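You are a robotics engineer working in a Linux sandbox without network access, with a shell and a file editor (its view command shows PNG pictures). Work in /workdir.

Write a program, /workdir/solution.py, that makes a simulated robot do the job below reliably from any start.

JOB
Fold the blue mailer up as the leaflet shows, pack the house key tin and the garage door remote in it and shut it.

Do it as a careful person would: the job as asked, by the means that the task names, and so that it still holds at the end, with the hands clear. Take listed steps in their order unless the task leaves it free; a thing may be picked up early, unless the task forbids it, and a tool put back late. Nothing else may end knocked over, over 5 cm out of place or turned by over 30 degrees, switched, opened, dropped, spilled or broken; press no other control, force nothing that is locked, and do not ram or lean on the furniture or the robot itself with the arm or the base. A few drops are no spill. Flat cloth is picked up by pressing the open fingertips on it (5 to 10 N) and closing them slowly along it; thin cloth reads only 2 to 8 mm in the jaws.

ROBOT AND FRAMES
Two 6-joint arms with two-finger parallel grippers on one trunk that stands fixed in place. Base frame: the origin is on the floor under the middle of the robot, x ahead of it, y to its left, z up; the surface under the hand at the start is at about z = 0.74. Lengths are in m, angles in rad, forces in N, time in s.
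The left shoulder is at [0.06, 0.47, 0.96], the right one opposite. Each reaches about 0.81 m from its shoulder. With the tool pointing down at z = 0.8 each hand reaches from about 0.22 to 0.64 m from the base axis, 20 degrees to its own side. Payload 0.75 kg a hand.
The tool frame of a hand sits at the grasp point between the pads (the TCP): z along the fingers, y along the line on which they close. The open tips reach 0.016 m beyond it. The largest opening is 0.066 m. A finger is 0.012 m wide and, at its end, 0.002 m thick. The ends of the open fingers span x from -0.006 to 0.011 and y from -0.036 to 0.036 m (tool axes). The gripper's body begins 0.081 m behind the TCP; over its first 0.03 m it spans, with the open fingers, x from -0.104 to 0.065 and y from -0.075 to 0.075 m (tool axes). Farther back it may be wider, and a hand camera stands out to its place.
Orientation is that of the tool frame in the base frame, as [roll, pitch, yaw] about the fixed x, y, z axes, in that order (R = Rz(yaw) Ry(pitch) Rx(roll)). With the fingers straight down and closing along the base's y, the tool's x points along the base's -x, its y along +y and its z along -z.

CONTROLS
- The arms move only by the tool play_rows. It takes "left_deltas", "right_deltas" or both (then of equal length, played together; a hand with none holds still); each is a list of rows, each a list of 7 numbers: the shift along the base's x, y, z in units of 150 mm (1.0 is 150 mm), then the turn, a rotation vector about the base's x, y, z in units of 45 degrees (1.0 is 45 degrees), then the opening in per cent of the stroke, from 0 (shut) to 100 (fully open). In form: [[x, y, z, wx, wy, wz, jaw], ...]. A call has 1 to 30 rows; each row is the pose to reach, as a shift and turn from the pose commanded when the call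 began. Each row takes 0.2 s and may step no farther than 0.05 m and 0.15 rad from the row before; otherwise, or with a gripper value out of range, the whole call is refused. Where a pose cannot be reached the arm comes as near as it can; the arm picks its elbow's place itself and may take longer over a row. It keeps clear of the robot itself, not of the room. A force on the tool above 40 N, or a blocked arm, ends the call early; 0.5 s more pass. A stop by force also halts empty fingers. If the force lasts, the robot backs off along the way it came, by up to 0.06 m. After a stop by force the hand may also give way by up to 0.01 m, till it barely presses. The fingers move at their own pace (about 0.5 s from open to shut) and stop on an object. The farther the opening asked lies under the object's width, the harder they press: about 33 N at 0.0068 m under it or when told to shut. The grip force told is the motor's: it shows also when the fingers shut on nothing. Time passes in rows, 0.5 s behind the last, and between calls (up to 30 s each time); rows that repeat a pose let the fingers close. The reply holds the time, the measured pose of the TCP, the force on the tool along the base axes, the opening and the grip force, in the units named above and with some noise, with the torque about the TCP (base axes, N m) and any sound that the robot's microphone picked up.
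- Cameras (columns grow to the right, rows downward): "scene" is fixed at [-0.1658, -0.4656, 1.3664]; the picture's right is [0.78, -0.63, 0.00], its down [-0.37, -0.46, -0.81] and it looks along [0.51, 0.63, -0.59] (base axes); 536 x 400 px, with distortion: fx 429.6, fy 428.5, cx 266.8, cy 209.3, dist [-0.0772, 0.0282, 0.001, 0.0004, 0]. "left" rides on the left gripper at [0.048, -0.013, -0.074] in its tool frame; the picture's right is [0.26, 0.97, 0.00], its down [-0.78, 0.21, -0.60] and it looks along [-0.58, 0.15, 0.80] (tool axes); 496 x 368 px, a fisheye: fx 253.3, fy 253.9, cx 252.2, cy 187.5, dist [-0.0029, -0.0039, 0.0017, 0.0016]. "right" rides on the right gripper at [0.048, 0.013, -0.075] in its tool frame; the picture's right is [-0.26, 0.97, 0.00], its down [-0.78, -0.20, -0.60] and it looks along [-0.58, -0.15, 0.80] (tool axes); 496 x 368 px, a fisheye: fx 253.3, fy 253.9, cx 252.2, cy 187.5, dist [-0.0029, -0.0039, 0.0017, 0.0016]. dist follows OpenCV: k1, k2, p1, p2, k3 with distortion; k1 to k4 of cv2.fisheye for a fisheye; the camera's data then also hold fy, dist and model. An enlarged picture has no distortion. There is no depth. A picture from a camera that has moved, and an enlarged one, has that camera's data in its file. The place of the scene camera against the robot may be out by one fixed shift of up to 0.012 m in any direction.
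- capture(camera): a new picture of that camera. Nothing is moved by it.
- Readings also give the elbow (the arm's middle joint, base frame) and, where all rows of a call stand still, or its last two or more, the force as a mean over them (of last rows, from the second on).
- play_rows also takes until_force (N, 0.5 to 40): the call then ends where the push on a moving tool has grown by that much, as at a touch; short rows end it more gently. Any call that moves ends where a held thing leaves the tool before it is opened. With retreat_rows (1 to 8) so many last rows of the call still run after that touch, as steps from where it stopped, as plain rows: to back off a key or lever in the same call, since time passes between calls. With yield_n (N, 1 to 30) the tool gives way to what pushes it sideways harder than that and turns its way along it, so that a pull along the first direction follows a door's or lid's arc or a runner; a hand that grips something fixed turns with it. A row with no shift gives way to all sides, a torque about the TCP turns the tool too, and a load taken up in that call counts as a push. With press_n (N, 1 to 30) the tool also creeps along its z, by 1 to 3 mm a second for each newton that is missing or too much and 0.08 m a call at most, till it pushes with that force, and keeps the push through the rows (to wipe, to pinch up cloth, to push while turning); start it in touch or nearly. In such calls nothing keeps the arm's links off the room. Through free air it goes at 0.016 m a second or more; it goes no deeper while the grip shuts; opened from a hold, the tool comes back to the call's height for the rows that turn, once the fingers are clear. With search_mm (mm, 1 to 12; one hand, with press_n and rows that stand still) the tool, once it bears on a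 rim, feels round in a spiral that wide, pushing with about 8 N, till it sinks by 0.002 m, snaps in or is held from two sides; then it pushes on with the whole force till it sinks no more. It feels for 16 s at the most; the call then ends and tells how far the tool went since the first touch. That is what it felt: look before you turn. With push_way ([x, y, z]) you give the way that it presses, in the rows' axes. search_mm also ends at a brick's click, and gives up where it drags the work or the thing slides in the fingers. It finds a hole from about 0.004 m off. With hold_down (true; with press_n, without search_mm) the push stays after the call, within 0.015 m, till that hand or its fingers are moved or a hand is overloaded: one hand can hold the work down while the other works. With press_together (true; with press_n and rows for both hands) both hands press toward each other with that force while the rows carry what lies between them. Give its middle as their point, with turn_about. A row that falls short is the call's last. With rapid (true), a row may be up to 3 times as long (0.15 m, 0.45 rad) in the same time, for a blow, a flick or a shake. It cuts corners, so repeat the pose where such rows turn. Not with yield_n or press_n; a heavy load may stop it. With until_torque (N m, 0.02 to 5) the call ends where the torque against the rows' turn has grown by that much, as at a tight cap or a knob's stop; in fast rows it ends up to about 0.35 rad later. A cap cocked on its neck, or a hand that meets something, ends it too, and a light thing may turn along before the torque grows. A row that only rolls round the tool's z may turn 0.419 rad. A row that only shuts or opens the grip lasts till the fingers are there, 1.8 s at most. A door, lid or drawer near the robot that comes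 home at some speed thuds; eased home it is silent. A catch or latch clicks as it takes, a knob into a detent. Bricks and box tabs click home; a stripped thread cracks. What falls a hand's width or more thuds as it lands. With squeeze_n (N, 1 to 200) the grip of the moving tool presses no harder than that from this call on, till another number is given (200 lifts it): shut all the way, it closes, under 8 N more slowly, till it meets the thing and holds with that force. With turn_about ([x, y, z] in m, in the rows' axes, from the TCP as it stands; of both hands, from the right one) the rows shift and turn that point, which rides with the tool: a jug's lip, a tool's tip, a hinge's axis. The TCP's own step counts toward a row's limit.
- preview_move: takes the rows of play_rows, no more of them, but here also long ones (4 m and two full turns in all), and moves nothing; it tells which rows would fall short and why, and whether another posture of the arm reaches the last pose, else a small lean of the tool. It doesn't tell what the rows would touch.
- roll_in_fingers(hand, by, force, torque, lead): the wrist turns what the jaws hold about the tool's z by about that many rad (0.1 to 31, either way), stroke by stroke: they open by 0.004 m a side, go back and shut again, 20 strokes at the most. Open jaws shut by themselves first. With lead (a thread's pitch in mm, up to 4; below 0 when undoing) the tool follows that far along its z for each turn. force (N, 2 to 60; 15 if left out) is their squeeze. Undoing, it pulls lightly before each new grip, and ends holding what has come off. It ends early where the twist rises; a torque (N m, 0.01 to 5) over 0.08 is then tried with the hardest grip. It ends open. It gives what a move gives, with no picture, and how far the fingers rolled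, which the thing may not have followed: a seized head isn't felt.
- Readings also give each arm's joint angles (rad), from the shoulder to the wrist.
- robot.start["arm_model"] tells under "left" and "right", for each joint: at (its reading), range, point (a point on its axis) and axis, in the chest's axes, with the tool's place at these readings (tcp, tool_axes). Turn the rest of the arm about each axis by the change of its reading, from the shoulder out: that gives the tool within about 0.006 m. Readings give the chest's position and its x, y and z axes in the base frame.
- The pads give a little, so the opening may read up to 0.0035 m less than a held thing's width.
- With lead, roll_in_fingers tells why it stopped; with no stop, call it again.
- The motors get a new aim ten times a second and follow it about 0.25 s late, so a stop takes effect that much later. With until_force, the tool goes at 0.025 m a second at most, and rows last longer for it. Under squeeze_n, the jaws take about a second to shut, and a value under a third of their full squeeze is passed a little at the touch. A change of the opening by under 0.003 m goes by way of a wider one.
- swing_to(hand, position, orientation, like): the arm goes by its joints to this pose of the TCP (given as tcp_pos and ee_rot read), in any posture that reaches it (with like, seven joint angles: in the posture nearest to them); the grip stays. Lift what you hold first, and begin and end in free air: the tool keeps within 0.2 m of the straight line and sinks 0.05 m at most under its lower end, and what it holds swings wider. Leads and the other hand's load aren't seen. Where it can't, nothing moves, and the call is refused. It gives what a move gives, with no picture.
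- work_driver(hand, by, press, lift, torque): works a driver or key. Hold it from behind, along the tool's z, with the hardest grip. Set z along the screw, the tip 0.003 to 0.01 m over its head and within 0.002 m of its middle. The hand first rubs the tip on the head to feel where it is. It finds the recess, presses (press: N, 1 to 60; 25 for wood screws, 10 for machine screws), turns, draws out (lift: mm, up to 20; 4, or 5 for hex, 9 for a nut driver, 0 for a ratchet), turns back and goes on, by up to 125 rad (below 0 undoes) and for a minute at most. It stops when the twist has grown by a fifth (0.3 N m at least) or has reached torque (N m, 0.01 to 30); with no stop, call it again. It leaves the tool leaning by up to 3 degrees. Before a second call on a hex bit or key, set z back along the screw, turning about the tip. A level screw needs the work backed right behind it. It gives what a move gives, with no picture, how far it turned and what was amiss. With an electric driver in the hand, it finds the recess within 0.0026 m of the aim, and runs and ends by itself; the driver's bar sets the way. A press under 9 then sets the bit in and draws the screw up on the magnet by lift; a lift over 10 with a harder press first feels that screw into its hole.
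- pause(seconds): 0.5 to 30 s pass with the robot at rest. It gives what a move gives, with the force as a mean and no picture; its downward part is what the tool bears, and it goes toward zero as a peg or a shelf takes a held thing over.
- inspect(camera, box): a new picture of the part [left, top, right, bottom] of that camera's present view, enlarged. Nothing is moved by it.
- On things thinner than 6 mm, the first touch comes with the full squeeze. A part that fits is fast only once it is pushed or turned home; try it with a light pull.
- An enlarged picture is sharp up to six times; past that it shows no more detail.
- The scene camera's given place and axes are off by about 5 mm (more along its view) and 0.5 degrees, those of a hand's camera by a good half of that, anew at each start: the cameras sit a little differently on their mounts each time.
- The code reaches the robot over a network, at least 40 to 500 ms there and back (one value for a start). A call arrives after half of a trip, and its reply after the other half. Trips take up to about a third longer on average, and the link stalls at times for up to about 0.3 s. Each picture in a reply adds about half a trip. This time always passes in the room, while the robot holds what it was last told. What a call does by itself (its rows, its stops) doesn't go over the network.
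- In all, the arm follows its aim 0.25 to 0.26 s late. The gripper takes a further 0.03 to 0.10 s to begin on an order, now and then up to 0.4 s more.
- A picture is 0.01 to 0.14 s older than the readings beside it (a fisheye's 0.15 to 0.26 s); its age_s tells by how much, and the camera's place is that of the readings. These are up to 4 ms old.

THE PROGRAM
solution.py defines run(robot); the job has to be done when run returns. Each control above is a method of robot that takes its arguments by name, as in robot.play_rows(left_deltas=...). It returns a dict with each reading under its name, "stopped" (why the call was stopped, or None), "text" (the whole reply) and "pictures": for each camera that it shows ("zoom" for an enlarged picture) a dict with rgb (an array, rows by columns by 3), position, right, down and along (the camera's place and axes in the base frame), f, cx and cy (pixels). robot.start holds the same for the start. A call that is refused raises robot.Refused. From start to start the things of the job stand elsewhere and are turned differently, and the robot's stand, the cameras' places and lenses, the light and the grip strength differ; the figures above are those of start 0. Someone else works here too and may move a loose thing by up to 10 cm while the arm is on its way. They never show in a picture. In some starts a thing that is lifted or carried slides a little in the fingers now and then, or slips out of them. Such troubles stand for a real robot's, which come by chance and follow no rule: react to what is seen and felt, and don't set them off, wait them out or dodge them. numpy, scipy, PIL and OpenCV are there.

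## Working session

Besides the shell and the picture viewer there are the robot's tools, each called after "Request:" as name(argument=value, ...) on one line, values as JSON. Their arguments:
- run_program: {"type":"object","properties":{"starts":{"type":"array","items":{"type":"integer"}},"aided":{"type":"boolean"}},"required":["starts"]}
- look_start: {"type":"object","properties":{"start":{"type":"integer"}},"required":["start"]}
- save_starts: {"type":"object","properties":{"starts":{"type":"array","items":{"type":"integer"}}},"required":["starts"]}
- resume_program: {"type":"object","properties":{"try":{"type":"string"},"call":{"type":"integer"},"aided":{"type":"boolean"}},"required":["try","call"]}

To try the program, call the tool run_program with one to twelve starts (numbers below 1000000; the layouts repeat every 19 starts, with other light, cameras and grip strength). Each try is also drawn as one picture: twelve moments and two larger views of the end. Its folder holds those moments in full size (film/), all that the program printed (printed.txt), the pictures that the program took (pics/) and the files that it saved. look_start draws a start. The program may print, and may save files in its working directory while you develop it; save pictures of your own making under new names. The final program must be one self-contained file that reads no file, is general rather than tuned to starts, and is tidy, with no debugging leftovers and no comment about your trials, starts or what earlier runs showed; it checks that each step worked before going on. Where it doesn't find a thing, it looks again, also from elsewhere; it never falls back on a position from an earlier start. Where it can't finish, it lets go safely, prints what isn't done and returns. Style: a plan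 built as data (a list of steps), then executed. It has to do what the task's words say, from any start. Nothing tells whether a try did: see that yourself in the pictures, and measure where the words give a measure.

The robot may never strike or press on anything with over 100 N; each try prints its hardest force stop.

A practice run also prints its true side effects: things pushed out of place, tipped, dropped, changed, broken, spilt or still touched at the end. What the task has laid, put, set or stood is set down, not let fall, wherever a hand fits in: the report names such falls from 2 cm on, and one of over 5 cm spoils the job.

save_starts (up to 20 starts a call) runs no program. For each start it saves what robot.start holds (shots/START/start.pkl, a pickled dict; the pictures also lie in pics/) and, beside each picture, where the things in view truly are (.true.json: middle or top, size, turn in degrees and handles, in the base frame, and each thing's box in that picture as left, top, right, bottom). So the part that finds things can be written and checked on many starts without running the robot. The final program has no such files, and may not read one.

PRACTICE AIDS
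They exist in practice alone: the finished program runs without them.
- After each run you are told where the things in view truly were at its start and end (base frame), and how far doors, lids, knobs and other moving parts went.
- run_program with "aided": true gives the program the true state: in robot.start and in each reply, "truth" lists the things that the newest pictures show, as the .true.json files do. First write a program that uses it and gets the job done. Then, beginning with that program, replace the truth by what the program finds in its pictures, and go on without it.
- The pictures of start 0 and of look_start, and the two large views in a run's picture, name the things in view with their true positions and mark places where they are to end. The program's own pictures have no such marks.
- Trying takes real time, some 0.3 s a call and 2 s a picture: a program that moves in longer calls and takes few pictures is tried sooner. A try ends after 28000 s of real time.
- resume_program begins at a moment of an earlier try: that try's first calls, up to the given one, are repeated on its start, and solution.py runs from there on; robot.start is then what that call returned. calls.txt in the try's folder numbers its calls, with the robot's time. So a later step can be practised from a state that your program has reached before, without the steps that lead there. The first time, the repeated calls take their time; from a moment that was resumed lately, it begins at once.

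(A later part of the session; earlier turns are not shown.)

```bash
cd /workdir; cat dev/dbg.py dev/prim.py dev/walls.py dev/t.py
```

```text
# ---------------------------------------------------------------- development helpers
import pickle,json,sys
np.set_printoptions(precision=1,suppress=True,linewidth=200)
CAL11={'left':[-0.04,0.91,-0.52,-1.98,3.4,0.28],'right':[1.18,0,0.44,-2.45,-1.6,-0.14]}
def tname(n):
    n=n[12:].replace(' wall top',' top').replace(' wall','').replace('lid wing','wing').replace('tuck ',''); return n
def short(n): return ''.join(w[0] for w in n.split()).upper() if ' ' in n else n
def dproject(c,P):
    d=((P+TABLE)/1000-np.array(c['position']))@np.array([c['right'],c['down'],c['along']]).T
    return np.array([c['f']*d[0]/d[2]+c['cx'],c['f']*d[1]/d[2]+c['cy']])
class Dev(Hands):
    def __init__(s,robot,start=11):
        Hands.__init__(s,robot); s.n=0; s.folds={}; s.seen={}; s.k=0; s.pinch={}
        for h in HANDS: s.arms[h].bias=np.radians(CAL11[h])
        s.scene=pickle.load(open('/workdir/shots/%d/start.pkl'%start,'rb'))['pictures']['scene']; s.dry=type(robot).__name__=='Mock'
        if s.dry: robot.dry=s; s.frame=Frame(370,53,-7)
        s.truth(robot.start)
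    def take(s,r):
        s.n+=1; Hands.take(s,r)
        if not s.dry and 'left_tcp_pos' in r:
            open('texts.txt','a').write('#%d %s\n'%(s.n,r['text'])); f=sys._getframe(1)
            open('log.txt','a').write(json.dumps(dict(n=s.n,opt=f.f_locals.get('options'),free=f.f_locals.get('free'),hands=list(f.f_locals.get('paths',[])),**{h:[list(x) for x in (a.aim,a.plan,a.q,a.force)] for h,a in s.arms.items()}),default=float)+'\n')
        for w in ('click','thud','crack'):
            if w in r.get('text',''): i=r['text'].find(w); print('   SOUND',s.n,r['text'][max(0,i-40):i+40].replace('\n',' '))
        return r
    def truth(s,r,frame=True):
        s.seen={}
        for t in r.get('truth') or []:
            if t['name']=='blue mailer':
                s.tilt=t['tilt']; s.true=Frame(t['centre'][0]*1000,t['centre'][1]*1000,wrap(t['yaw']+90))
                if frame: s.frame=s.true
                s.seen['base']=0
            elif 'now' in t and 'mailer' in t['name']: s.seen[tname(t['name'])]=t['now']
            else: s.seen[t['name']]=t
        s.folds.update({k:v for k,v in s.seen.items() if k in PANELS})
    def see(s,tag='',P=(0,0,30),rad=170,cam='scene',frame=True,**expect):
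        if s.dry:
            s.folds.update({k.replace('_',' '):v for k,v in expect.items()}); return
        if cam=='scene':
            c=s.scene; P=s.frame.world(P); uv=dproject(c,P); k=c['f']*rad/1000/np.linalg.norm((P+TABLE)/1000-c['position'])
            r=s.take(s.robot.inspect(camera='scene',box=[int(x) for x in (max(0,uv[0]-k*1.33),max(0,uv[1]-k),min(536,uv[0]+k*1.33),min(400,uv[1]+k))])); pic=r['pictures']['zoom']
        else: r=s.take(s.robot.capture(camera=cam)); pic=r['pictures'][cam]
        old=dict(s.folds); s.truth(r,frame); s.k+=1
        name='%02d%s'%(s.k,tag); cv2.imwrite(name+'.png',pic['rgb'][...,::-1])
        if cam!='scene': pickle.dump((pic,{k:v for k,v in r.items() if k!='pictures'}),open(name+'.pkl','wb'))
        t=s.true
        print('#%d'%s.n,name,' '.join('%s=%.0f'%(short(k),v) for k,v in sorted(s.seen.items()) if k in PANELS and abs(v-old.get(k,0))>0.9),('@%.0f,%.0f,%.0f'%(*t.origin[:2],t.yaw)+(' tilt %d'%s.tilt if s.tilt else '')) if 'base' in s.seen else '')
    def show(s,h,tag=''):
        if s.dry: return
        a=s.arms[h]; print('#%d'%s.n,tag,h[0],s.at(h),'lag',s.lag(h),'F',(s.frame.R.T@a.force).round().astype(int),'gap %.1f'%a.gap)
def resume(robot,run,n,frame,**folds):
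    g=Dev(robot); g.frame=g.true=Frame(*frame); g.folds.update({k.replace('_',' '):v for k,v in folds.items()})
    import glob
    L=[json.loads(l) for l in open(glob.glob('/workdir/runs/%03d_*/log.txt'%run)[0])]; b=[b for b in L if b['n']<=n][-1]
    for h,a in g.arms.items():
        aim,plan,q,_=map(np.array,b[h])
        if g.dry: a.q=q
        a.aim,a.plan=a.q+aim-plan,a.q.copy()
        if g.dry: robot.r[h+'_finger_gap']=0
    if not g.dry: g.n=n
    return g

DOWN=[0,0,-1]
UP=vec(0,0,1)
def press(g,ways,force=14,hold=True):
    g.go({h:[(vec(*p)+UP*2,)] for h,p in ways.items()},step=10)
    g.go({h:[(None,)] for h in ways},wait=7,press_n=force,push_way=DOWN,free=True,**({'hold_down':True} if hold else {}))
def rise(g,hands,z=60):
    g.go({h:[(g.planned(h)+UP*z,)] for h in hands},step=15,free=True)
def drag(g,goal,grips):
    g.swing({h:[(vec(*p)+UP*120,R,0)] for h,(p,R) in grips.items()})
    g.go({h:[(vec(*p)+UP*25,)] for h,(p,R) in grips.items()})
    press(g,{h:p for h,(p,R) in grips.items()},8,False)
    a=g.frame; at={h:g.planned(h) for h in grips}; ways={h:[] for h in grips}
    for k in np.arange(1,5)/4:
        f=Frame(*(a.origin+(goal.origin-a.origin)*k)[:2],a.yaw+(goal.yaw-a.yaw)*k)
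        for h,(p,R) in grips.items(): ways[h].append((a.local(f.world(at[h])),a.R.T@f.R@R))
    g.go(ways,step=8,turn=3,press_n=8,push_way=DOWN,free=True,wait=1)
    if g.dry: g.frame=goal
    rise(g,grips)
    g.see('drag')
def T(face,az,lean): return tool(face,(az,lean))
def at(name,u,v,folds,z=0):
    R,t=panel_poses(folds)[name]; return R@vec(u,v,z)+t
def hold(g,hand,p,R,force=18,back=70,brace=None):
    p=vec(*p); d=0 if brace is None else heading(brace)*9
    g.swing({hand:[(p-d+UP*back,R,0)]}); g.go({hand:[(p-d+UP*20,)]}); press(g,{hand:p-d},force,brace is None)
    if brace is not None: g.go({hand:[(g.planned(hand)+d,)]},step=3,wait=1,press_n=force,push_way=DOWN,hold_down=True,free=True)
SIDE={'left':1,'right':-1}
def slack(g,ways,n=8,share=1.0,**kw):
    """takes up the play for the coming move without moving"""
    deltas={}
    for h,d in ways.items():
        a=g.arms[h]; p,R=a.tip(a.plan); dq=a.solve(p+g.frame.R@d,R,a.plan)-a.plan
        off0=a.aim-a.plan; off1=np.clip(off0+dq*6,-PLAY,PLAY); off1=off0+(off1-off0)*share; p0,R0=a.forward(a.aim); rows=[]
        for k in np.arange(1,n+1)/n:
            a.aim=a.plan+off0+(off1-off0)*k; p,R=a.forward(a.aim); rows.append([float(x) for x in (*(p-p0)/150,*rotvec(R@R0.T)/(np.pi/4),min(100,a.jaw/WIDE*100))])
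        deltas[h+'_deltas']=rows
    r=g.take(g.robot.play_rows(**deltas,**kw))
    if r['stopped']: raise Trouble(r['stopped'])
def park(g,hands=HANDS):
    f=g.frame; g.frame=WORLD
    g.swing({h:[(vec(350,240*SIDE[h],170),T(180,-45*SIDE[h],15),g.arms[h].jaw)] for h in hands}); g.frame=f
def peel(g,hand,e,way,R,L,top,names,gap=66,over=10,pn=6,want=12,step=7):
    e=vec(e[0],e[1],0); mid=lambda p:between(p,R,way,gap); f0=g.frame; tip=lambda:g.at(hand)-mid(e)
    push=lambda:-(g.frame.R.T@g.arms[hand].force)@way if not g.dry else want
    def st(tag,look=False):
        if g.dry: return ''
        t=tip(); x=''
        if look:
            sys.stdout=open('/dev/null','w'); g.see('f',e*.5,200,frame=False); sys.stdout=sys.__stdout__
            x=' '+'/'.join('%.0f'%g.seen.get(n,-9) for n in names)+' sh%.0f'%(f0.local(g.true.world(e))-e).dot(way)
        return '%s %.0f,%.0f F%.0f,%.0f%s; '%(tag,t@way,t[2],push(),g.arms[hand].force[2],x)
    g.swing({hand:[(mid(e-way*10)+UP*50,R,gap)]})
    g.go({hand:[(mid(e-way*10)+UP*z,) for z in (10,5,1)]},step=15)
    g.go({hand:[(None,)]},wait=7,press_n=pn,push_way=DOWN,free=True); s=st('dn')
    z=z0=tip()[2]
    try:
        g.go({hand:[(mid(e+way*over)+UP*z,)]},step=2,wait=1,press_n=pn,push_way=DOWN); s+=st('in')
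        slack(g,{hand:UP*10},10); s+=st('sl')
        for k in range(12):
            h=tip()[2]-z0
            if h>top or (k>1 and push()<3.5): break
            over+=np.clip((want-push())*.6,-2,4)
            z+=step; h+=step if h>1 else 3; g.go({hand:[(mid(e+way*(over+L-np.sqrt(L**2-min(h,.85*L)**2)))+UP*z,)]},step=1.5,lead=0); s+=st('',1)
    finally: print(s)
    g.go({hand:[(g.planned(hand)-way*(over+35),),(g.planned(hand)-way*(over+35)+UP*50,)]},free=True,step=8)
S0=Frame(408,-12,0)
OTHER={'left':'right','right':'left'}
def arch(g,steps,skew=30,pn=6,u=-84):
    W={h:heading(-s*(90+skew)) for h,s in SIDE.items()}
    R=lambda h,lean:tool(SIDE[h]*(180-skew),(-SIDE[h]*(90+skew*1.3),lean))
    P=lambda h,v,z,lean:between(vec(u,SIDE[h]*(v+skew/10),z),R(h,lean),W[h],66)
    def st(tag,l):
        if not g.dry: print(tag,'|'.join('%.0f F%.0f'%(((g.at(h)-P(h,122,0,l))*[1,-s,1])[1],-s*(g.frame.R.T@g.arms[h].force)[1]) for h,s in SIDE.items()),end='; ')
    l=steps[0][1]
    g.swing({h:[(P(h,132,60,l),R(h,l),66)] for h in SIDE})
    g.go({h:[(P(h,132,z,l),) for z in (10,5,1)] for h in SIDE},step=15)
    g.go({h:[(None,)] for h in SIDE},wait=7,press_n=pn,push_way=DOWN,free=True)
    z={h:(g.at(h)-P(h,122,0,l))[2] for h in SIDE}
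    for d,l in steps:
        g.go({h:[(P(h,122-d,z[h],l),R(h,l))] for h in SIDE},step=2,turn=2,wait=1,press_n=pn,push_way=DOWN); st(d,l)
        if sum((P(h,122,0,l)-g.at(h))[1]*s for h,s in SIDE.items())>38: break
    g.go({h:[(g.planned(h)+vec(0,SIDE[h]*(d+12),2),),(g.planned(h)+vec(0,SIDE[h]*(d+12),50),)] for h in SIDE},free=True,step=8)
    g.see('r',(u,0,0),150)
def unhold(g,h,to):
    slack(g,{h:UP*10},4); g.go({h:[(g.planned(h)+UP*22,)]},step=8); g.go({h:[(to,)]},free=True)
def moved(g,goal,k,p,R):
    a=g.frame; f=Frame(*(a.origin+(goal.origin-a.origin)*k)[:2],a.yaw+(goal.yaw-a.yaw)*k)
    return a.local(f.world(p)),a.R.T@f.R@R
def settle(g,h,p,R=None,n=2):
    for _ in range(n): g.go({h:[(p,R)]},free=True,step=8)
def front(g,h):
    s=SIDE[h]; o=OTHER[h]; V=45*s; R0=lambda lean,side=0:tool(90*s,(0,lean),(90*s,side))
    def c(a,lap=11):
        R=R0(np.interp(a,(15,50,138),(32,18,12)),np.interp(a,(40,138),(0,-15))); jaw=np.interp(a,(15,50,100),(66,40,28))
        return between(hooked('front',58,a,V,R,lap),R,heading(0),jaw)+heading(0)*np.interp(a,(30,70),(5,0)),R,jaw
    low=lambda u,z,lean:(between(vec(u,V,z),R0(lean),heading(0),66),R0(lean),66)
    H=T(90*s,115*s,36)
    rise(g,HANDS,40); g.swing({o:[(vec(50,-90*s,100),H,0)]}); g.swing({h:[low(-108,70,22)]})
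    g.go({h:[low(-112,20,23)]},step=10,free=True)
    g.go({h:[low(-111,4,24),low(-101,3,28),low(-90,3,33)]},step=6); g.see('u',(-40,0,0),130)
    hold(g,o,(22,-5*s,8),H,13,back=50); g.see('h',(-40,0,0),130)
    g.go({h:[low(-94,3,33)]},step=3); 
    slack(g,{h:UP*10},6)
    g.go({h:[c(a) for a in (20,30,45,60,75,90,105,120,138)]},step=8); pose(g,front=138)
    g.go({h:[(None,)]},wait=22,press_n=14,free=True); g.see('f',frame=False)
    g.go({h:[c(a)[:1] for a in (120,100,80,65)]},free=True,step=12); g.see('r',front=80)
    unhold(g,o,vec(70,-70*s,110)); g.go({h:[(g.planned(h)+UP*40,)]},free=True)
def grip(u,v,az,side):
    z=heading(az); y=UP*side; return vec(u,v,1.5),np.c_[np.cross(y,z),y,z]
def held(name,grip,folds,roll=0,about=121):
    R,t=panel_poses(folds)[name]; E=spin((1,0,0),roll); c=vec(0,-np.sign(roll)*about,0)
    return c+E@(R@grip[0]+t-c),E@R@grip[1]
def pose(g,roll=0,**f):
    if g.dry: g.roll=roll; g.folds.update(f)
def shut(g,h):
    g.pinch[h]=1; g.go({h:[(None,None,0)]},wait=3); g.show(h,'pinch')
def release(g,h,jaw=30):
    g.go({h:[(None,None,jaw)]},wait=2); g.pinch[h]=0
def take_front(g,h,V=45,lean=15):
    s=SIDE[h]; G=grip(-80,V*s,-lean*s,s); p,R=held('front',G,g.folds)
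    g.swing({h:[(p-R[:,2]*45,R,30)]}); g.see('h'); p,R=held('front',G,g.folds)
    g.go({h:[(p,R)]},step=8); shut(g,h); return G
def carry(g,h,G,goal):
    p,R=held('front',G,{'front':90}); pose(g,front=90); old=g.frame
    ways=[moved(g,goal,k,p+UP*2,R) for k in (0,.5,1)]; saved=g.folds
    if g.dry: g.nocard=True
    g.go({h:ways},step=10,turn=4); g.frame=goal; g.nocard=False
    g.go({h:[(p,R)]},free=True); g.go({h:[(p-UP*1,R)]})
def back(g,h='right',goal=Frame(348,-10,38),az=-135,side=-1):
    assert g.folds['front']>60
    o=OTHER[h]; G=take_front(g,h,lean=15); f=95; carry(g,h,G,goal); roll=22
    F=lambda r:held('front',G,{'front':f},r)
    L=lambda b,l,r:held('lid',grip(176,50,az,side),{'back':b,'lid':l-b},r)
    p,R=L(0,0,roll); pose(g,roll)
    g.go({h:[F(r) for r in (0,11,roll)]},turn=3,step=8); g.see('t',(100,0,30),frame=False)
    g.swing({o:[(p-R[:,2]*60+UP*40,R,50)]}); g.go({o:[(p-R[:,2]*50,)]},free=True)
    g.go({o:[(p,)]},step=8); g.see('u',(150,0,30),frame=False); shut(g,o); pose(g)
    def stage(part,extra=np.zeros(3)):
        if g.dry:
            for b,l,r in part: pose(g,r,back=b,lid=l-b); g.go({h:[F(r)],o:[L(b,l,r)]},step=8,turn=4)
        else: together(g,[{h:F(r),o:(L(b,l,r)[0]+extra,L(b,l,r)[1])} for b,l,r in part],step=8,turn=4)
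    stage(((15,25,18),(30,42,9),(45,50,2),(60,52,0),(75,52,0),(90,52,0))); g.see('b90',(60,0,60),frame=False); g.show(o)
    stage(((105,52,0),(120,52,0),(135,55,0),(150,55,0))); extra=np.zeros(3)
    for k in range(2):
        extra+=(L(150,55,0)[0]-g.at(o)+(g.at(h)-F(0)[0])*(1,0,0))*(1,0,1); stage(((150,55,0),),extra); g.see('b150',(60,0,60),frame=False); g.show(o)
    stage(((135,50,0),(120,45,0),(100,42,0),(85,42,0)))
    release(g,o); p,R=L(85,42,0); g.go({o:[(p-R[:,2]*50,)]},free=True); g.see('e',back=78,lid=-38); return G
def ears(g,h):
    s=SIDE[h]; B=lambda az,lean:T((az+180)*s,az*s,lean)
    for wall,w in (('back',1),('front',-1)):
        name=h+' '+wall+' ear'; e0=g.folds.get(name,0)
        def c(e,out=4): return at(name,w*(46.5+17),s*(80.8+30),{**g.folds,name:e},-out),B(-90+w*np.interp(e,(0,150),(-15,15)),50)
        p,R=c(e0,22)
        g.swing({h:[(p-R[:,2]*60+UP*10,R,0)]}); g.go({h:[(p-R[:,2]*25,)]},free=True); g.go({h:[(p,)]},step=10)
        pose(g,**{name:170})
        g.go({h:[c(e) for e in np.linspace(e0+10,152,8)]},step=8); g.see('e',(0,60*s,30),120,frame=False); g.show(h)
        g.go({h:[c(e) for e in (130,110,90,70)]+[(c(70)[0]+vec(0,35*s,35),)]},step=12,free=True); g.see('e',(0,60*s,30),120,**{name:75})
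def side(g,h,G,about):
    s=SIDE[h]; o=OTHER[h]; F=lambda r:held('front',G,{'front':90},r*s,about); way=vec(0,s,0); roll=12*(204+121)/(204+about)
    R=lambda lean:T(180,-90*s,lean); N=lambda a,p:{h+' outer':a,h+' top':(p-a)/2,h+' inner':(p-a)/2}
    def c(a,p,lean,jaw,lap,d): return between(at(h+' inner',14,s*(204-lap),N(a,p),-d),R(lean),way,jaw),R(lean),jaw
    g.swing({h:[(vec(14,250*s,90),R(55),0)]}); pose(g,roll*s)
    g.go({o:[F(roll/2),F(roll)]},turn=3,step=8)
    g.go({h:[(vec(14,225*s,38),R(60))]},free=True); g.go({h:[(vec(14,178*s,34),)]},step=8); pass; pose(g,0,**N(30,54))
    together(g,[{o:F(roll/2),h:(vec(14,174*s,42),)},{o:F(0),h:c(25,45,60,0,22,10)}],step=6,turn=3); pass
    for part in (((40,72,55,0,22,4),(55,100,45,0,22,2),(70,128,35,15,22,2)),((85,155,22,40,23,1),(92,180,12,46,24,1)),((92,210,6,42,22,1),(91,235,0,36,20,1),(90,250,-4,26,17,1))):
        pose(g,0,**N(part[-1][0]+1,part[-1][1]+8))
        g.go({h:[c(*x) for x in part]},step=6,turn=4); g.see('s%d'%part[-1][1],(0,70*s,40),110,frame=False)
    shut(g,h); release(g,h); g.go({h:[(vec(14,79*s,80),R(10))]},free=True); g.see('c',(0,70*s,40),110,**N(90,270))
    g.go({h:[(vec(8,77*s,72),R(10),0)]},wait=2,free=True); g.go({h:[(vec(8,77*s,65),)]})
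    for f in (10,22):
        g.go({h:[(None,)]},wait=9,press_n=f,push_way=DOWN,free=True); g.see('p',(0,70*s,40),110); g.show(h)
    g.go({h:[(vec(14,100*s,110),)]},free=True); g.see('p',(0,70*s,40),110)
def let_go(g,h):
    release(g,h); g.go({h:[(g.planned(h)-g.axes(h)[:,2]*60,)]},free=True); park(g,[h])
def together(g,stops,step,turn,**kw):
    paths={h:[] for h in stops[0]}; saved={h:(a.plan,a.jaw) for h,a in g.arms.items()}
    for stop in stops:
        n=max(len(g.arms[h].line(g.frame,[w],step,turn)) for h,w in stop.items())
        for h,w in stop.items():
            a=g.arms[h]; rows=[(a.plan,a.jaw)]+a.line(g.frame,[w],step/3,turn/3); t=np.linspace(0,1,len(rows))
            X=np.array([np.r_[q,j] for q,j in rows]); Y=np.array([np.interp(np.arange(1,n+1)/n,t,x) for x in X.T]).T
            paths[h]+=[(y[:6],y[6]) for y in Y]; a.plan,a.jaw=paths[h][-1]
    for h,a in g.arms.items(): a.plan,a.jaw=saved[h]
    g.play(paths,**kw)
def walls(g):
    drag(g,Frame(392,-5,0),{'left':((0,115,3),tool(180)),'right':((0,-115,3),tool(180))})
    if g.dry: g.frame=S0; g.folds.update({'left front ear':0,'right front ear':-30})
    arch(g,[(d,14) for d in (10,14,18,21,24,27)],skew=26)
    h=min(HANDS,key=lambda h:g.folds[h+' front ear']); assert g.folds[h+' front ear']<-10
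    if g.dry: g.folds={}
    front(g,h); park(g,['left']); G=back(g)
    park(g,['left']); carry(g,'right',G,Frame(375,10,-10)); g.see('m'); ears(g,'left'); park(g,['left'])
    carry(g,'right',G,Frame(375,-10,10)); let_go(g,'right'); G=take_front(g,'left'); carry(g,'left',G,Frame(375,-10,10)); g.see('m')
    ears(g,'right'); side(g,'right',G,121); park(g,['right'])
    let_go(g,'left'); G=take_front(g,'right'); carry(g,'right',G,Frame(375,10,-10)); g.see('m'); side(g,'left',G,84); park(g,['left']); let_go(g,'right'); g.see('end')
def run(robot):
    g=resume(robot,56,112,(382,-9,11),front=90,back=65,lid=-43); g.arms['left'].jaw=0; g.arms['right'].jaw=0; g.pinch['left']=1; g.see('s',rad=140)
    G=grip(-80,45,-15,1); side(g,'right',G,121); park(g,['right'])
    let_go(g,'left'); G=take_front(g,'right'); carry(g,'right',G,Frame(375,10,-10)); g.see('m'); side(g,'left',G,84); park(g,['left']); let_go(g,'right'); g.see('end',rad=130)
```

```bash
cd /workdir; cat dev/dry.py dev/pose.py dev/mont.py dev/lg.py; ls runs | tail -5; ls runs/058_start11
```

```text
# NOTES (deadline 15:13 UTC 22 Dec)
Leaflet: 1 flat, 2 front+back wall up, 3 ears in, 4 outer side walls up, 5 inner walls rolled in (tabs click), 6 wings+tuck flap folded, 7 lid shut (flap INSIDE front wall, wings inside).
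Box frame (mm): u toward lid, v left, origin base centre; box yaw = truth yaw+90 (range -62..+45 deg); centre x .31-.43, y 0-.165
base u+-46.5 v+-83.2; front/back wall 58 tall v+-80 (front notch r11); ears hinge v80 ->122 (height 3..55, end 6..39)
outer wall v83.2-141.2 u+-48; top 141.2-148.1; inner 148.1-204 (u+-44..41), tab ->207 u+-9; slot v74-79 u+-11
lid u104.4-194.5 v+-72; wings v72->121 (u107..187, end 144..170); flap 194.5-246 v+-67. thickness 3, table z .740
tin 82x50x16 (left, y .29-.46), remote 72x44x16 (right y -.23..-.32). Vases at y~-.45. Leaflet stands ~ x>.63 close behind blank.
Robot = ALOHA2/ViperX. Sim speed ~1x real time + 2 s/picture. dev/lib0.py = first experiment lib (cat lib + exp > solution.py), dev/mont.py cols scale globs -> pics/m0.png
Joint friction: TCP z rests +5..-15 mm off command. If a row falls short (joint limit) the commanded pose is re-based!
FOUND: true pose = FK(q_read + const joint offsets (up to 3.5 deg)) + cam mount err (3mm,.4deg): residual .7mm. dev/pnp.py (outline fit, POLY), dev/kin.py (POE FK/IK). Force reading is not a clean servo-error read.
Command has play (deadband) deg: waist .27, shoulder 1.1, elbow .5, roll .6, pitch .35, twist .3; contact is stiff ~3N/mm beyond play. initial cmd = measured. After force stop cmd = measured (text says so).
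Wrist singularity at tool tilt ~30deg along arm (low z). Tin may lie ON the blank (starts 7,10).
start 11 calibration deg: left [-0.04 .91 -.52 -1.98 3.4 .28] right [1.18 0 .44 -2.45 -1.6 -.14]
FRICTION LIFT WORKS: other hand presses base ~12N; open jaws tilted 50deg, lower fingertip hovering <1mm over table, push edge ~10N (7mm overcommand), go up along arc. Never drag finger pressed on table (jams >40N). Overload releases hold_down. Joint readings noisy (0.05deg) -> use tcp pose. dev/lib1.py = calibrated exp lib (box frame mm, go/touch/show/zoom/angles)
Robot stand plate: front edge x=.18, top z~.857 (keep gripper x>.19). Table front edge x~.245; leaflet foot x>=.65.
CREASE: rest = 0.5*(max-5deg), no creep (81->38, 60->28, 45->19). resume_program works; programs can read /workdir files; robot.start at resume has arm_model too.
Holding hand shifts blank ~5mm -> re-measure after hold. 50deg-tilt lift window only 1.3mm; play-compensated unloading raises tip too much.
Hinge limit ~140deg. rest 72 after brief 139, 77/80/82 after repeated pressing at limit; 15s hold at 66-75deg adds 3deg. Reverse bending also sets (0.5*(d-5)). Base must be held near the hinge or finger friction lifts it. Replays of long contact sequences diverge (resume inexact).
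"""dry run of solution.py with ideal arms; reports clearances"""
import sys,pickle,numpy as np,os,runpy
from scipy.spatial import cKDTree
from scipy.spatial.transform import Rotation as Rot
import cv2
M=runpy.run_path('/workdir/solution.py'); os.makedirs('/tmp/dry',exist_ok=True); os.chdir('/tmp/dry')
def loft(levels,step=4):
    P=[]
    for (d0,*a),(d1,*b) in zip(levels,levels[1:]):
        for k in np.linspace(0,1,int((d1-d0)/step)+2):
            x0,x1,y0,y1=np.array(a)*(1-k)+np.array(b)*k; d=d0+(d1-d0)*k
            xs=np.linspace(x0,x1,int((x1-x0)/step)+2); ys=np.linspace(y0,y1,int((y1-y0)/step)+2)
            if (d==levels[0][0] or d==levels[-1][0]): P+=[(x,y,-d) for x in xs for y in ys]
            else: P+=[(x,y,-d) for x in xs for y in (y0,y1)]+[(x,y,-d) for x in (x0,x1) for y in ys]
    return np.array(P)
def bx(d0,d1,*a): return loft([(d0,*a),(d1,*a)],7)
FING=loft([(0,-6,6,0,2),(50,-23,21,4.5,22.5),(66,-29,26,6,26),(77,-27,24,7,26),(88,-20,20,7,26)])
def parts(h,jaw):
    fy=-13 if h=='left' else 13
    return {'finger':np.r_[FING+[0,jaw/2,0],(FING+[0,jaw/2,0])*[1,-1,1]],**BODY,'cube':CUBE+[0,fy,0]}
BODY={'bar':np.r_[bx(88,118,-21,21,-76,76),bx(100,120,-37,28,-35,35)],'d405':np.r_[bx(111,155,-117,-68,-24,24),bx(128,150,-68,-40,-12,12)],'wrist':np.r_[bx(100,150,-40,14,-18,18),bx(150,225,-31,31,-31,31)]}
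CUBE=np.r_[bx(87,110,40,62,-11,11),bx(98,106,20,40,-4,4)]
def cloud(arm,q,jaw):
    p,R=arm.tip(q); C={k:v@R.T+p for k,v in parts(arm.name,jaw).items()}
    _,_,A,P=arm.chain(q+arm.bias); w=p-R[:,2]*200; e=P[2]; ax=A[3]*np.sign(A[3]@(w-e)); L=(w-e)@ax
    n=np.cross(ax,[0,0,1]); n/=np.linalg.norm(n); m=np.cross(ax,n)
    C['forearm']=np.array([w-ax*s+32*(n*np.cos(t)+m*np.sin(t)) for s in np.arange(0,L,12) for t in np.arange(0,6.28,0.52)])
    return C
def pdist(P,name,pose):
    R,t=pose; Q=(P-t)@R; dz=abs(Q[:,2]-1.5)-1.5; poly=np.array(M['PANELS'][name][3],float)
    near=(dz<12)&(Q[:,:2]>poly.min(0)-12).all(1)&(Q[:,:2]<poly.max(0)+12).all(1)
    if not near.any(): return 99
    Q=Q[near]; dz=dz[near]; c=poly.astype('f4')
    e=np.array([max(0,-cv2.pointPolygonTest(c,(float(x),float(y)),True)) for x,y in Q[:,:2]])
    return np.where(e>0,np.hypot(e,np.maximum(dz,0)),dz).min()
def clearances(g,Q,J,hands):
    C={h:cloud(g.arms[h],Q[h],J[h]) for h in Q}; out={}; poses=M['panel_poses'](g.folds)
    for h in hands:
        for k,P in C[h].items():
            if k!='finger': out[h[0]+'.'+k+'/table']=P[:,2].min()
            out[h[0]+'.'+k+'/stand']=np.hypot(np.maximum(P[:,0]-180,0),np.maximum(P[:,2]-117,0)).min()-8
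            out[h[0]+'.'+k+'/leaflet']=np.hypot(np.maximum((650+P[:,2]*0.35-P[:,0])*0.94,0),np.maximum(abs(P[:,1]-110)-230,0)).min()-8
            L=g.frame.local(P); r=getattr(g,'roll',0); c=np.array([0,-np.sign(r)*121,0]); L=(L-c)@M['spin']((1,0,0),r)+c
            if L[:,2].min()<215 and not getattr(g,'nocard',0):
                for n in poses:
                    if k=='finger' and abs(poses[n][0][2,2]-1)<1e-3 and poses[n][1][2]<1 and not r: continue
                    out[h[0]+'.'+k+'/'+M['short'](n)]=pdist(L,n,poses[n])+((4.6 if J[h]>4 or not getattr(g,'pinch',{}).get(h) else 9) if k=='finger' else 0)
    for k,P in C['left'].items():
        T=cKDTree(P)
        for m,S in C['right'].items(): out['l.%s/r.%s'%(k,m)]=min(99,T.query(S,distance_upper_bound=30)[0].min())-8
    return out
class Mock:
    dry=None
    class Refused(Exception): pass
    def __init__(s):
        s.start=pickle.load(open('/workdir/shots/11/start.pkl','rb')); s.r=dict(s.start,text='',stopped=None); s.t=0; s.q=None
    def play_rows(s,**k):
        g=s.dry; s.r=dict(s.r); hs=[h for h in g.arms if h+'_deltas' in k]; n=len(k[hs[0]+'_deltas']); worst={}; s.t+=n*.2+.7
        if s.q is None: s.q={h:a.q.copy() for h,a in g.arms.items()}; s.aim={h:a.q.copy() for h,a in g.arms.items()}; s.j={h:66 for h in g.arms}
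        P0={h:g.arms[h].forward(s.aim[h]) for h in hs}; qs={h:[] for h in hs}; last={h:np.zeros(6) for h in hs}
        for i in range(n):
            for h in hs:
                a=g.arms[h]; w=np.array(k[h+'_deltas'][i]); p=P0[h][0]+w[:3]*150; R=Rot.from_rotvec(w[3:6]*np.pi/4).as_matrix()@P0[h][1]
                if np.linalg.norm(w[:3]-last[h][:3])*150>50 or (Rot.from_rotvec(w[3:6]*np.pi/4)*Rot.from_rotvec(last[h][3:6]*np.pi/4).inv()).magnitude()>.15: print('   ROW TOO LONG',h,i)
                last[h]=w; s.aim[h]=a.inverse(p,R,s.aim[h]); s.q[h]=np.clip(s.q[h],s.aim[h]-M['PLAY'],s.aim[h]+M['PLAY']); s.j[h]=w[6]*.66; qs[h].append(np.degrees(s.q[h]))
            if g.n>=SKIP and (i%2==0 or i==n-1):
                for key,v in clearances(g,s.q,s.j,hs).items():
                    if v<worst.get(key,(99,))[0]: worst[key]=(v,i+1)
        note=''
        for h in hs:
            p,R=g.arms[h].forward(s.q[h]); s.r[h+'_tcp_pos']=(p+M['TABLE'])/1000; s.r[h+'_ee_rot']=Rot.from_matrix(R).as_euler('xyz'); s.r[h+'_joint angles']=np.insert(s.q[h],2,0); s.r[h+'_finger_gap']=s.j[h]/1000
            Q=np.array(qs[h])
            if os.environ.get('Q') or Q[:,4].min()<(27 if k.get('press_n') else 16) or abs(Q[:,[3,5]]).max()>163 or Q[:,1].max()>66 or Q[:,2].min()<14: note+=' %s q%s q5min %.0f'%(h[0],Q[-1].round().astype(int),Q[:,4].min())
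        bad=' '.join('%s=%.0f@%d'%(k,*v) for k,v in worst.items() if v[0]<4)
        if (bad or note) and g.n>=SKIP:
            f=sys._getframe()
            while f.f_code.co_name in ('play_rows','play','go','swing','together'): f=f.f_back
            print('#%d %s:%d (%d rows)'%(g.n+1,f.f_code.co_name,f.f_lineno,n),note,bad)
        return s.r
    def pause(s,seconds): s.t+=seconds; return s.r
if __name__=='__main__':
    SKIP=int(sys.argv[1]) if len(sys.argv)>1 else 0
    m=Mock(); M['run'](m); print('time %.0f s, %d calls'%(m.t,m.dry.n))
"""offline choice of tool orientations"""
import numpy as np,pickle,cv2,itertools
from scipy.spatial import cKDTree
exec(open('/workdir/src/a_geom.py').read()); exec(open('/workdir/src/b_arm.py').read())
np.set_printoptions(precision=0,suppress=True,linewidth=200)
ST=pickle.load(open('/workdir/shots/11/start.pkl','rb')); ARM={h:Arm(h,ST) for h in HANDS}
Q5=24
def loft(levels,step=5):
    P=[]
    for (d0,*a),(d1,*b) in zip(levels,levels[1:]):
        for k in np.linspace(0,1,int((d1-d0)/step)+2):
            x0,x1,y0,y1=np.array(a)*(1-k)+np.array(b)*k; d=d0+(d1-d0)*k
            xs=np.linspace(x0,x1,int((x1-x0)/step)+2); ys=np.linspace(y0,y1,int((y1-y0)/step)+2)
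            if (d==levels[0][0] or d==levels[-1][0]): P+=[(x,y,-d) for x in xs for y in ys]
            else: P+=[(x,y,-d) for x in xs for y in (y0,y1)]+[(x,y,-d) for x in (x0,x1) for y in ys]
    return np.array(P)
def bx(d0,d1,*a): return loft([(d0,*a),(d1,*a)],11)
FING=loft([(0,-6,6,0,2),(50,-23,21,4.5,22.5),(66,-29,26,6,26),(88,-20,20,7,26)],7)
BODY=np.r_[bx(88,118,-21,21,-76,76),bx(100,120,-37,28,-35,35),bx(111,155,-117,-68,-24,24),bx(128,150,-68,-40,-12,12),bx(100,150,-40,14,-18,18),bx(150,225,-31,31,-31,31)]
CUBE=np.r_[bx(87,110,40,62,-11,11),bx(98,106,20,40,-4,4)]
def gripper(h,jaw):
    F=FING+[0,jaw/2,0]; return np.r_[F,F*[1,-1,1],BODY,CUBE+[0,-13 if h=='left' else 13,0]]
DF={}
for n,(_,_,_,o) in PANELS.items():
    m=np.full((1000,1000),255,'u1'); cv2.fillPoly(m,[np.round(np.array(o)+500).astype('i4')],0); DF[n]=cv2.distanceTransform(m,cv2.DIST_L2,5)
def pdist(P,poses,skip=()):
    best=np.full(len(P),999.); who=np.zeros(len(P),int)
    for i,(n,(R,t)) in enumerate(poses.items()):
        if n in skip: continue
        Q=(P-t)@R; ij=np.clip((Q[:,:2]+500.5).astype(int),0,999); d=np.hypot(DF[n][ij[:,1],ij[:,0]],np.maximum(abs(Q[:,2]-1.5)-1.5,0))
        who=np.where(d<best,i,who); best=np.minimum(best,d)
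    return best,who
def arm_cloud(h,frame,tip,R,jaw,seed=None):
    a=ARM[h]; q=a.solve(frame.world(tip),frame.R@R,seed); G=gripper(h,jaw); _,_,A,P=a.chain(q)
    w=frame.world(tip-R[:,2]*216); e=P[2]; ax=A[3]*np.sign(A[3]@(w-e)); L=(w-e)@ax; n=np.cross(ax,[0,0,1]); n/=np.linalg.norm(n); m=np.cross(ax,n)
    s,t=np.meshgrid(np.arange(0,L,20),np.arange(0,6.28,0.8)); FA=w-ax*s.reshape(-1,1)+32*(n*np.cos(t).reshape(-1,1)+m*np.sin(t).reshape(-1,1))
    return q,np.r_[G@R.T+tip,frame.local(FA)],np.r_[-G[:,2],np.full(len(FA),250)]
def score(h,frame,tip,R,jaw,poses,other=None,skip=(),near=14):
    """smallest margin in mm (scaled near the tip), and what limits it"""
    try: q,P,d=arm_cloud(h,frame,np.array(tip,float),R,jaw)
    except Trouble: return -99,'reach'
    Q=np.degrees(q); W=frame.world(P); k=np.clip(60/np.maximum(d,1),1,5); far=d>near
    dist,who=pdist(P[far],poses,skip); i=(dist*k[far]).argmin()
    m={list(poses)[who[i]]+'@d%.0f'%d[far][i]:(dist*k[far])[i]-3,'table':(P[:,2]-np.where(d>80,12,0))[d>45].min(),
       'stand':np.hypot(np.maximum(W[:,0]-180,0),np.maximum(W[:,2]-117,0)).min()-8,
       'leaflet':np.hypot(np.maximum((650+W[:,2]*0.35-W[:,0])*0.94,0),np.maximum(abs(W[:,1]-110)-230,0)).min()-8,
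       'q2':(68-Q[1])*3,'q3':(Q[2]-18)*1.5,'q4':168-abs(Q[3]),'q5':min(Q[4]-Q5,120-Q[4])*2,'q6':168-abs(Q[5])}
    if other is not None: m['other']=other.query(P,distance_upper_bound=80)[0].min()-10
    n=min(m,key=m.get); return m[n],n
def tree(h,frame,tip,R,jaw): return cKDTree(arm_cloud(h,frame,np.array(tip,float),R,jaw)[1])
def search(h,frame,path,make,grid,top=4,other=None,label='',**kw):
    """path: [(tip or f(R), jaw, folds)]; make(*params) -> axes"""
    path=[(t,j,panel_poses(f)) for t,j,f in path]; out=[]; cut=-50
    for prm in itertools.product(*grid):
        R=make(*prm); worst=(999,'')
        for i,(t,j,ps) in enumerate(path):
            v,n=score(h,frame,t(R) if callable(t) else t,R,j,ps,other[i] if isinstance(other,list) else other,**kw)
            if v<worst[0]: worst=(v,'%s#%d'%(n,i))
            if v<cut: break
        out.append((worst[0],prm,worst[1])); out.sort(key=lambda x:-x[0]); out=out[:top]
        if len(out)==top: cut=max(cut,out[-1][0])
    print(label,'; '.join('%s %.0f %s'%(p,v,n) for v,p,n in out)); return out
T=lambda face,az,lean: tool(face,(az,lean))
def at(name,u,v,folds,z=0):
    R,t=panel_poses(folds)[name]; return R@vec(u,v,z)+t
import sys,glob
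from PIL import Image, ImageDraw
cols=int(sys.argv[1]); sc=float(sys.argv[2]); fs=[]
for a in sys.argv[3:]: fs+=sorted(glob.glob(a))
ims=[Image.open(f).convert('RGB') for f in fs]
W=int(max(i.size[0] for i in ims)*sc);H=int(max(i.size[1] for i in ims)*sc)
M=Image.new('RGB',(W*cols,H*((len(ims)+cols-1)//cols)))
for j,(f,im) in enumerate(zip(fs,ims)):
    im=im.resize((int(im.size[0]*sc),int(im.size[1]*sc)),Image.LANCZOS); ImageDraw.Draw(im).text((3,3),f.split('/')[-1][:-4],fill=(255,255,0))
    M.paste(im,((j%cols)*W,(j//cols)*H))
M.save('/workdir/pics/m0.png')
import sys,json,pickle,numpy as np
exec(open('/workdir/src/a_geom.py').read()); exec(open('/workdir/src/b_arm.py').read())
np.set_printoptions(precision=1,suppress=True,linewidth=200)
ST=pickle.load(open('/workdir/shots/11/start.pkl','rb')); A={h:Arm(h,ST) for h in HANDS}
CAL11={'left':[-0.04,0.91,-0.52,-1.98,3.4,0.28],'right':[1.18,0,0.44,-2.45,-1.6,-0.14]}
for h in HANDS: A[h].bias=np.radians(CAL11[h])
run,a,b=sys.argv[1],int(sys.argv[2]),int(sys.argv[3]); hs=sys.argv[4:] or HANDS
import glob
for l in open(glob.glob('/workdir/runs/%s*/log.txt'%run)[0]):
    d=json.loads(l)
    if a<=d['n']<=b: print(d['n'],''.join(h[0] for h in d['hands']),*['%s %s F%s'%(h[0],A[h].tip(np.array(d[h][2]))[0],np.round(d[h][3]).astype(int)) for h in hs],{k:v for k,v in (d['opt'] or {}).items() if k!='push_way'} or '')
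054_start11
055_start11
056_start11
057_start11
058_start11
01s.png
02s128.png
03s180.png
04s250.png
05c.png
06p.png
07p.png
08p.png
09h.png
10m.png
11s128.png
12s180.png
13s250.png
14c.png
15p.png
16p.png
17p.png
18end.png
calls.txt
film
film.png
log.txt
pics
printed.txt
solution.py
texts.txt
```

View /workdir/start0/pics/000_scene.png

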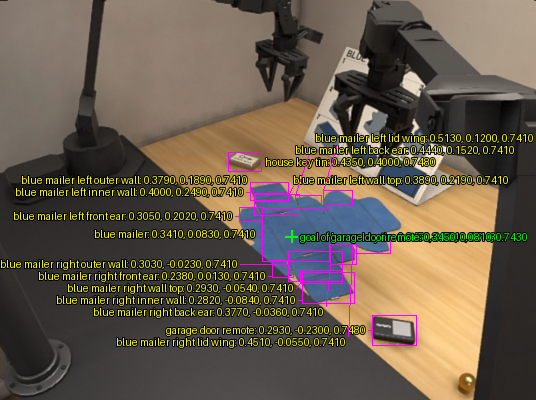

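```bash
cd /workdir; cat runs/058_start11/printed.txt; cat runs/057_start11/printed.txt; python3 dev/mont.py 3 0.6 runs/058_start11/0[1-6]*.png; python3 -c "
from PIL import Image; print(Image.open('pics/m0.png').size)"
```

```text
#113 01s back=66 @382,-9,11
#120 02s128 front=89 RBE=85 RFE=88 RI=5 RO=82 RT=9 @389,-3,12
#122 03s180 RBE=89 RI=10 RO=89 RT=75 @389,-3,12
#124 04s250 RI=64 RT=97 @388,-3,12
#125 pinch r [ 13.9 -75.3  27.3] lag [-0.1 -1.4  1. ] F [-3 -2  9] gap 8.5
#128 05c RBE=70 RFE=85 RI=58 RO=50 RT=52 @388,-5,11
#132 06p back=64 RBE=81 RI=74 RO=55 RT=46 @388,-5,11
#132  r [  8.7 -68.1  61.1] lag [0. 0. 0.] F [ 0  1 12] gap 0.0
#134 07p RBE=106 RFE=87 RI=80 RO=68 RT=38 @388,-5,11
#134  r [  8.4 -55.4  57.5] lag [0. 0. 0.] F [-5  7 20] gap 0.0
#136 08p back=68 RBE=62 RFE=83 RI=58 RO=37 RT=49 @388,-5,11
#142 09h front=87 lid=-46 RFE=80 RO=39 @388,-5,11
#144 pinch r [-48.1 -46.3  33.7] lag [ 0.3 -1.3 -1.3] F [ 1  0 11] gap 1.8
#148 10m front=90 RFE=84 @377,12,-10
#155 11s128 LBE=88 LFE=89 LI=5 LO=86 LT=11 LW=1 @378,12,-10
#157 12s180 LBE=89 LI=11 LO=90 LT=71 @378,12,-10
#159 13s250 LI=60 LT=96 @378,13,-10
#160 pinch l [16.1 76.8 24.4] lag [ 2.1  2.8 -1.9] F [-4  7  7] gap 17.6
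#163 14c LBE=74 LFE=85 LI=55 LO=50 LT=51 @378,13,-10
#167 15p back=66 LBE=86 LI=70 LO=51 @378,13,-10
#167  l [ 9.7 66.2 60.3] lag [0. 0. 0.] F [-1 -2 11] gap 0.0
#169 16p LBE=102 LFE=114 LI=84 LO=61 LT=36 @378,13,-10
#169  l [ 9.7 57.6 57.2] lag [0. 0. 0.] F [-7  0 23] gap 0.0
#171 17p LBE=60 LFE=83 LI=55 LO=36 LT=50 @379,13,-10
#176 18end LFE=79 LO=38 RFE=79 @378,13,-10
#113 01s back=66 @382,-9,11
{'base': 0, 'left front ear': 72.0, 'front': 90.3, 'right top': 1.1, 'right front ear': 75.0, 'right inner': 1.1, 'right outer': 0.6, 'right back ear': 70.4, 'left outer': 0.2, 'left back ear': 73.8, 'back': 66.4, 'left top': 0.8, 'right wing': 1.1, 'lid': -43}
#116 02r front=89 LI=2 LO=7 LT=2 LW=1 @387,1,11 tilt 11
#119 03u  @387,1,11 tilt 11
#121 04u LO=1 LT=1 RI=10 RO=20 RT=11 @390,-3,12 tilt 1
#123 05s128 RBE=86 RFE=89 RI=5 RO=83 RT=8 @389,-3,12
#123  r [ 15.4 -92.9  87. ] lag [ 1.4 -2.7 -0.4] F [-4 -2  1] gap 14.9
#125 06s180 RBE=89 RI=10 RO=90 RT=74 @389,-3,12
#125  r [ 15.  -71.4  60.2] lag [ 1.  -4.4 -1.9] F [-3 -3  3] gap 46.3
#127 07s250 RI=64 RT=97 @388,-4,11
#127  r [ 12.2 -73.   26.6] lag [-1.8  1.   0.3] F [-5 -2  4] gap 26.3
#128 pinch r [ 13.9 -76.1  26.8] lag [-0.1 -2.1  0.6] F [-4 -3  6] gap 8.6
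#130 08c4 RI=120 RO=90 RT=60 @389,-4,12
#130  r [ 13.3 -75.6  26.8] lag [-0.7  1.9  0.5] F [6 7 0] gap 8.6
#132 09c10 RI=120 RT=58 @389,-5,11
#132  r [ 12.5 -75.9  26.7] lag [-1.5  1.6  0.4] F [7 8 2] gap 10.7
#134 10c15 RI=123 RT=50 @389,-5,11
#134  r [ 12.2 -75.1  27.1] lag [-1.8  2.4  0.8] F [6 7 3] gap 13.1
#136 11c0 RI=108 RT=72 @388,-6,11
#136  r [ 12.3 -78.   26.1] lag [-1.7 -0.5 -0.2] F [-6 -3  5] gap 8.0
#138 12c-5 RI=102 RT=78 @388,-6,12
#138  r [ 12.4 -78.   25.8] lag [-1.6 -0.5 -0.4] F [-6 -4  3] gap 8.8
#140 13c0 RI=108 RT=72 @388,-6,12
#140  r [ 12.5 -77.7  26. ] lag [-1.5 -0.2 -0.3] F [1 3 6] gap 7.8
#143 14c RI=108 @388,-6,12
(963, 474)
```

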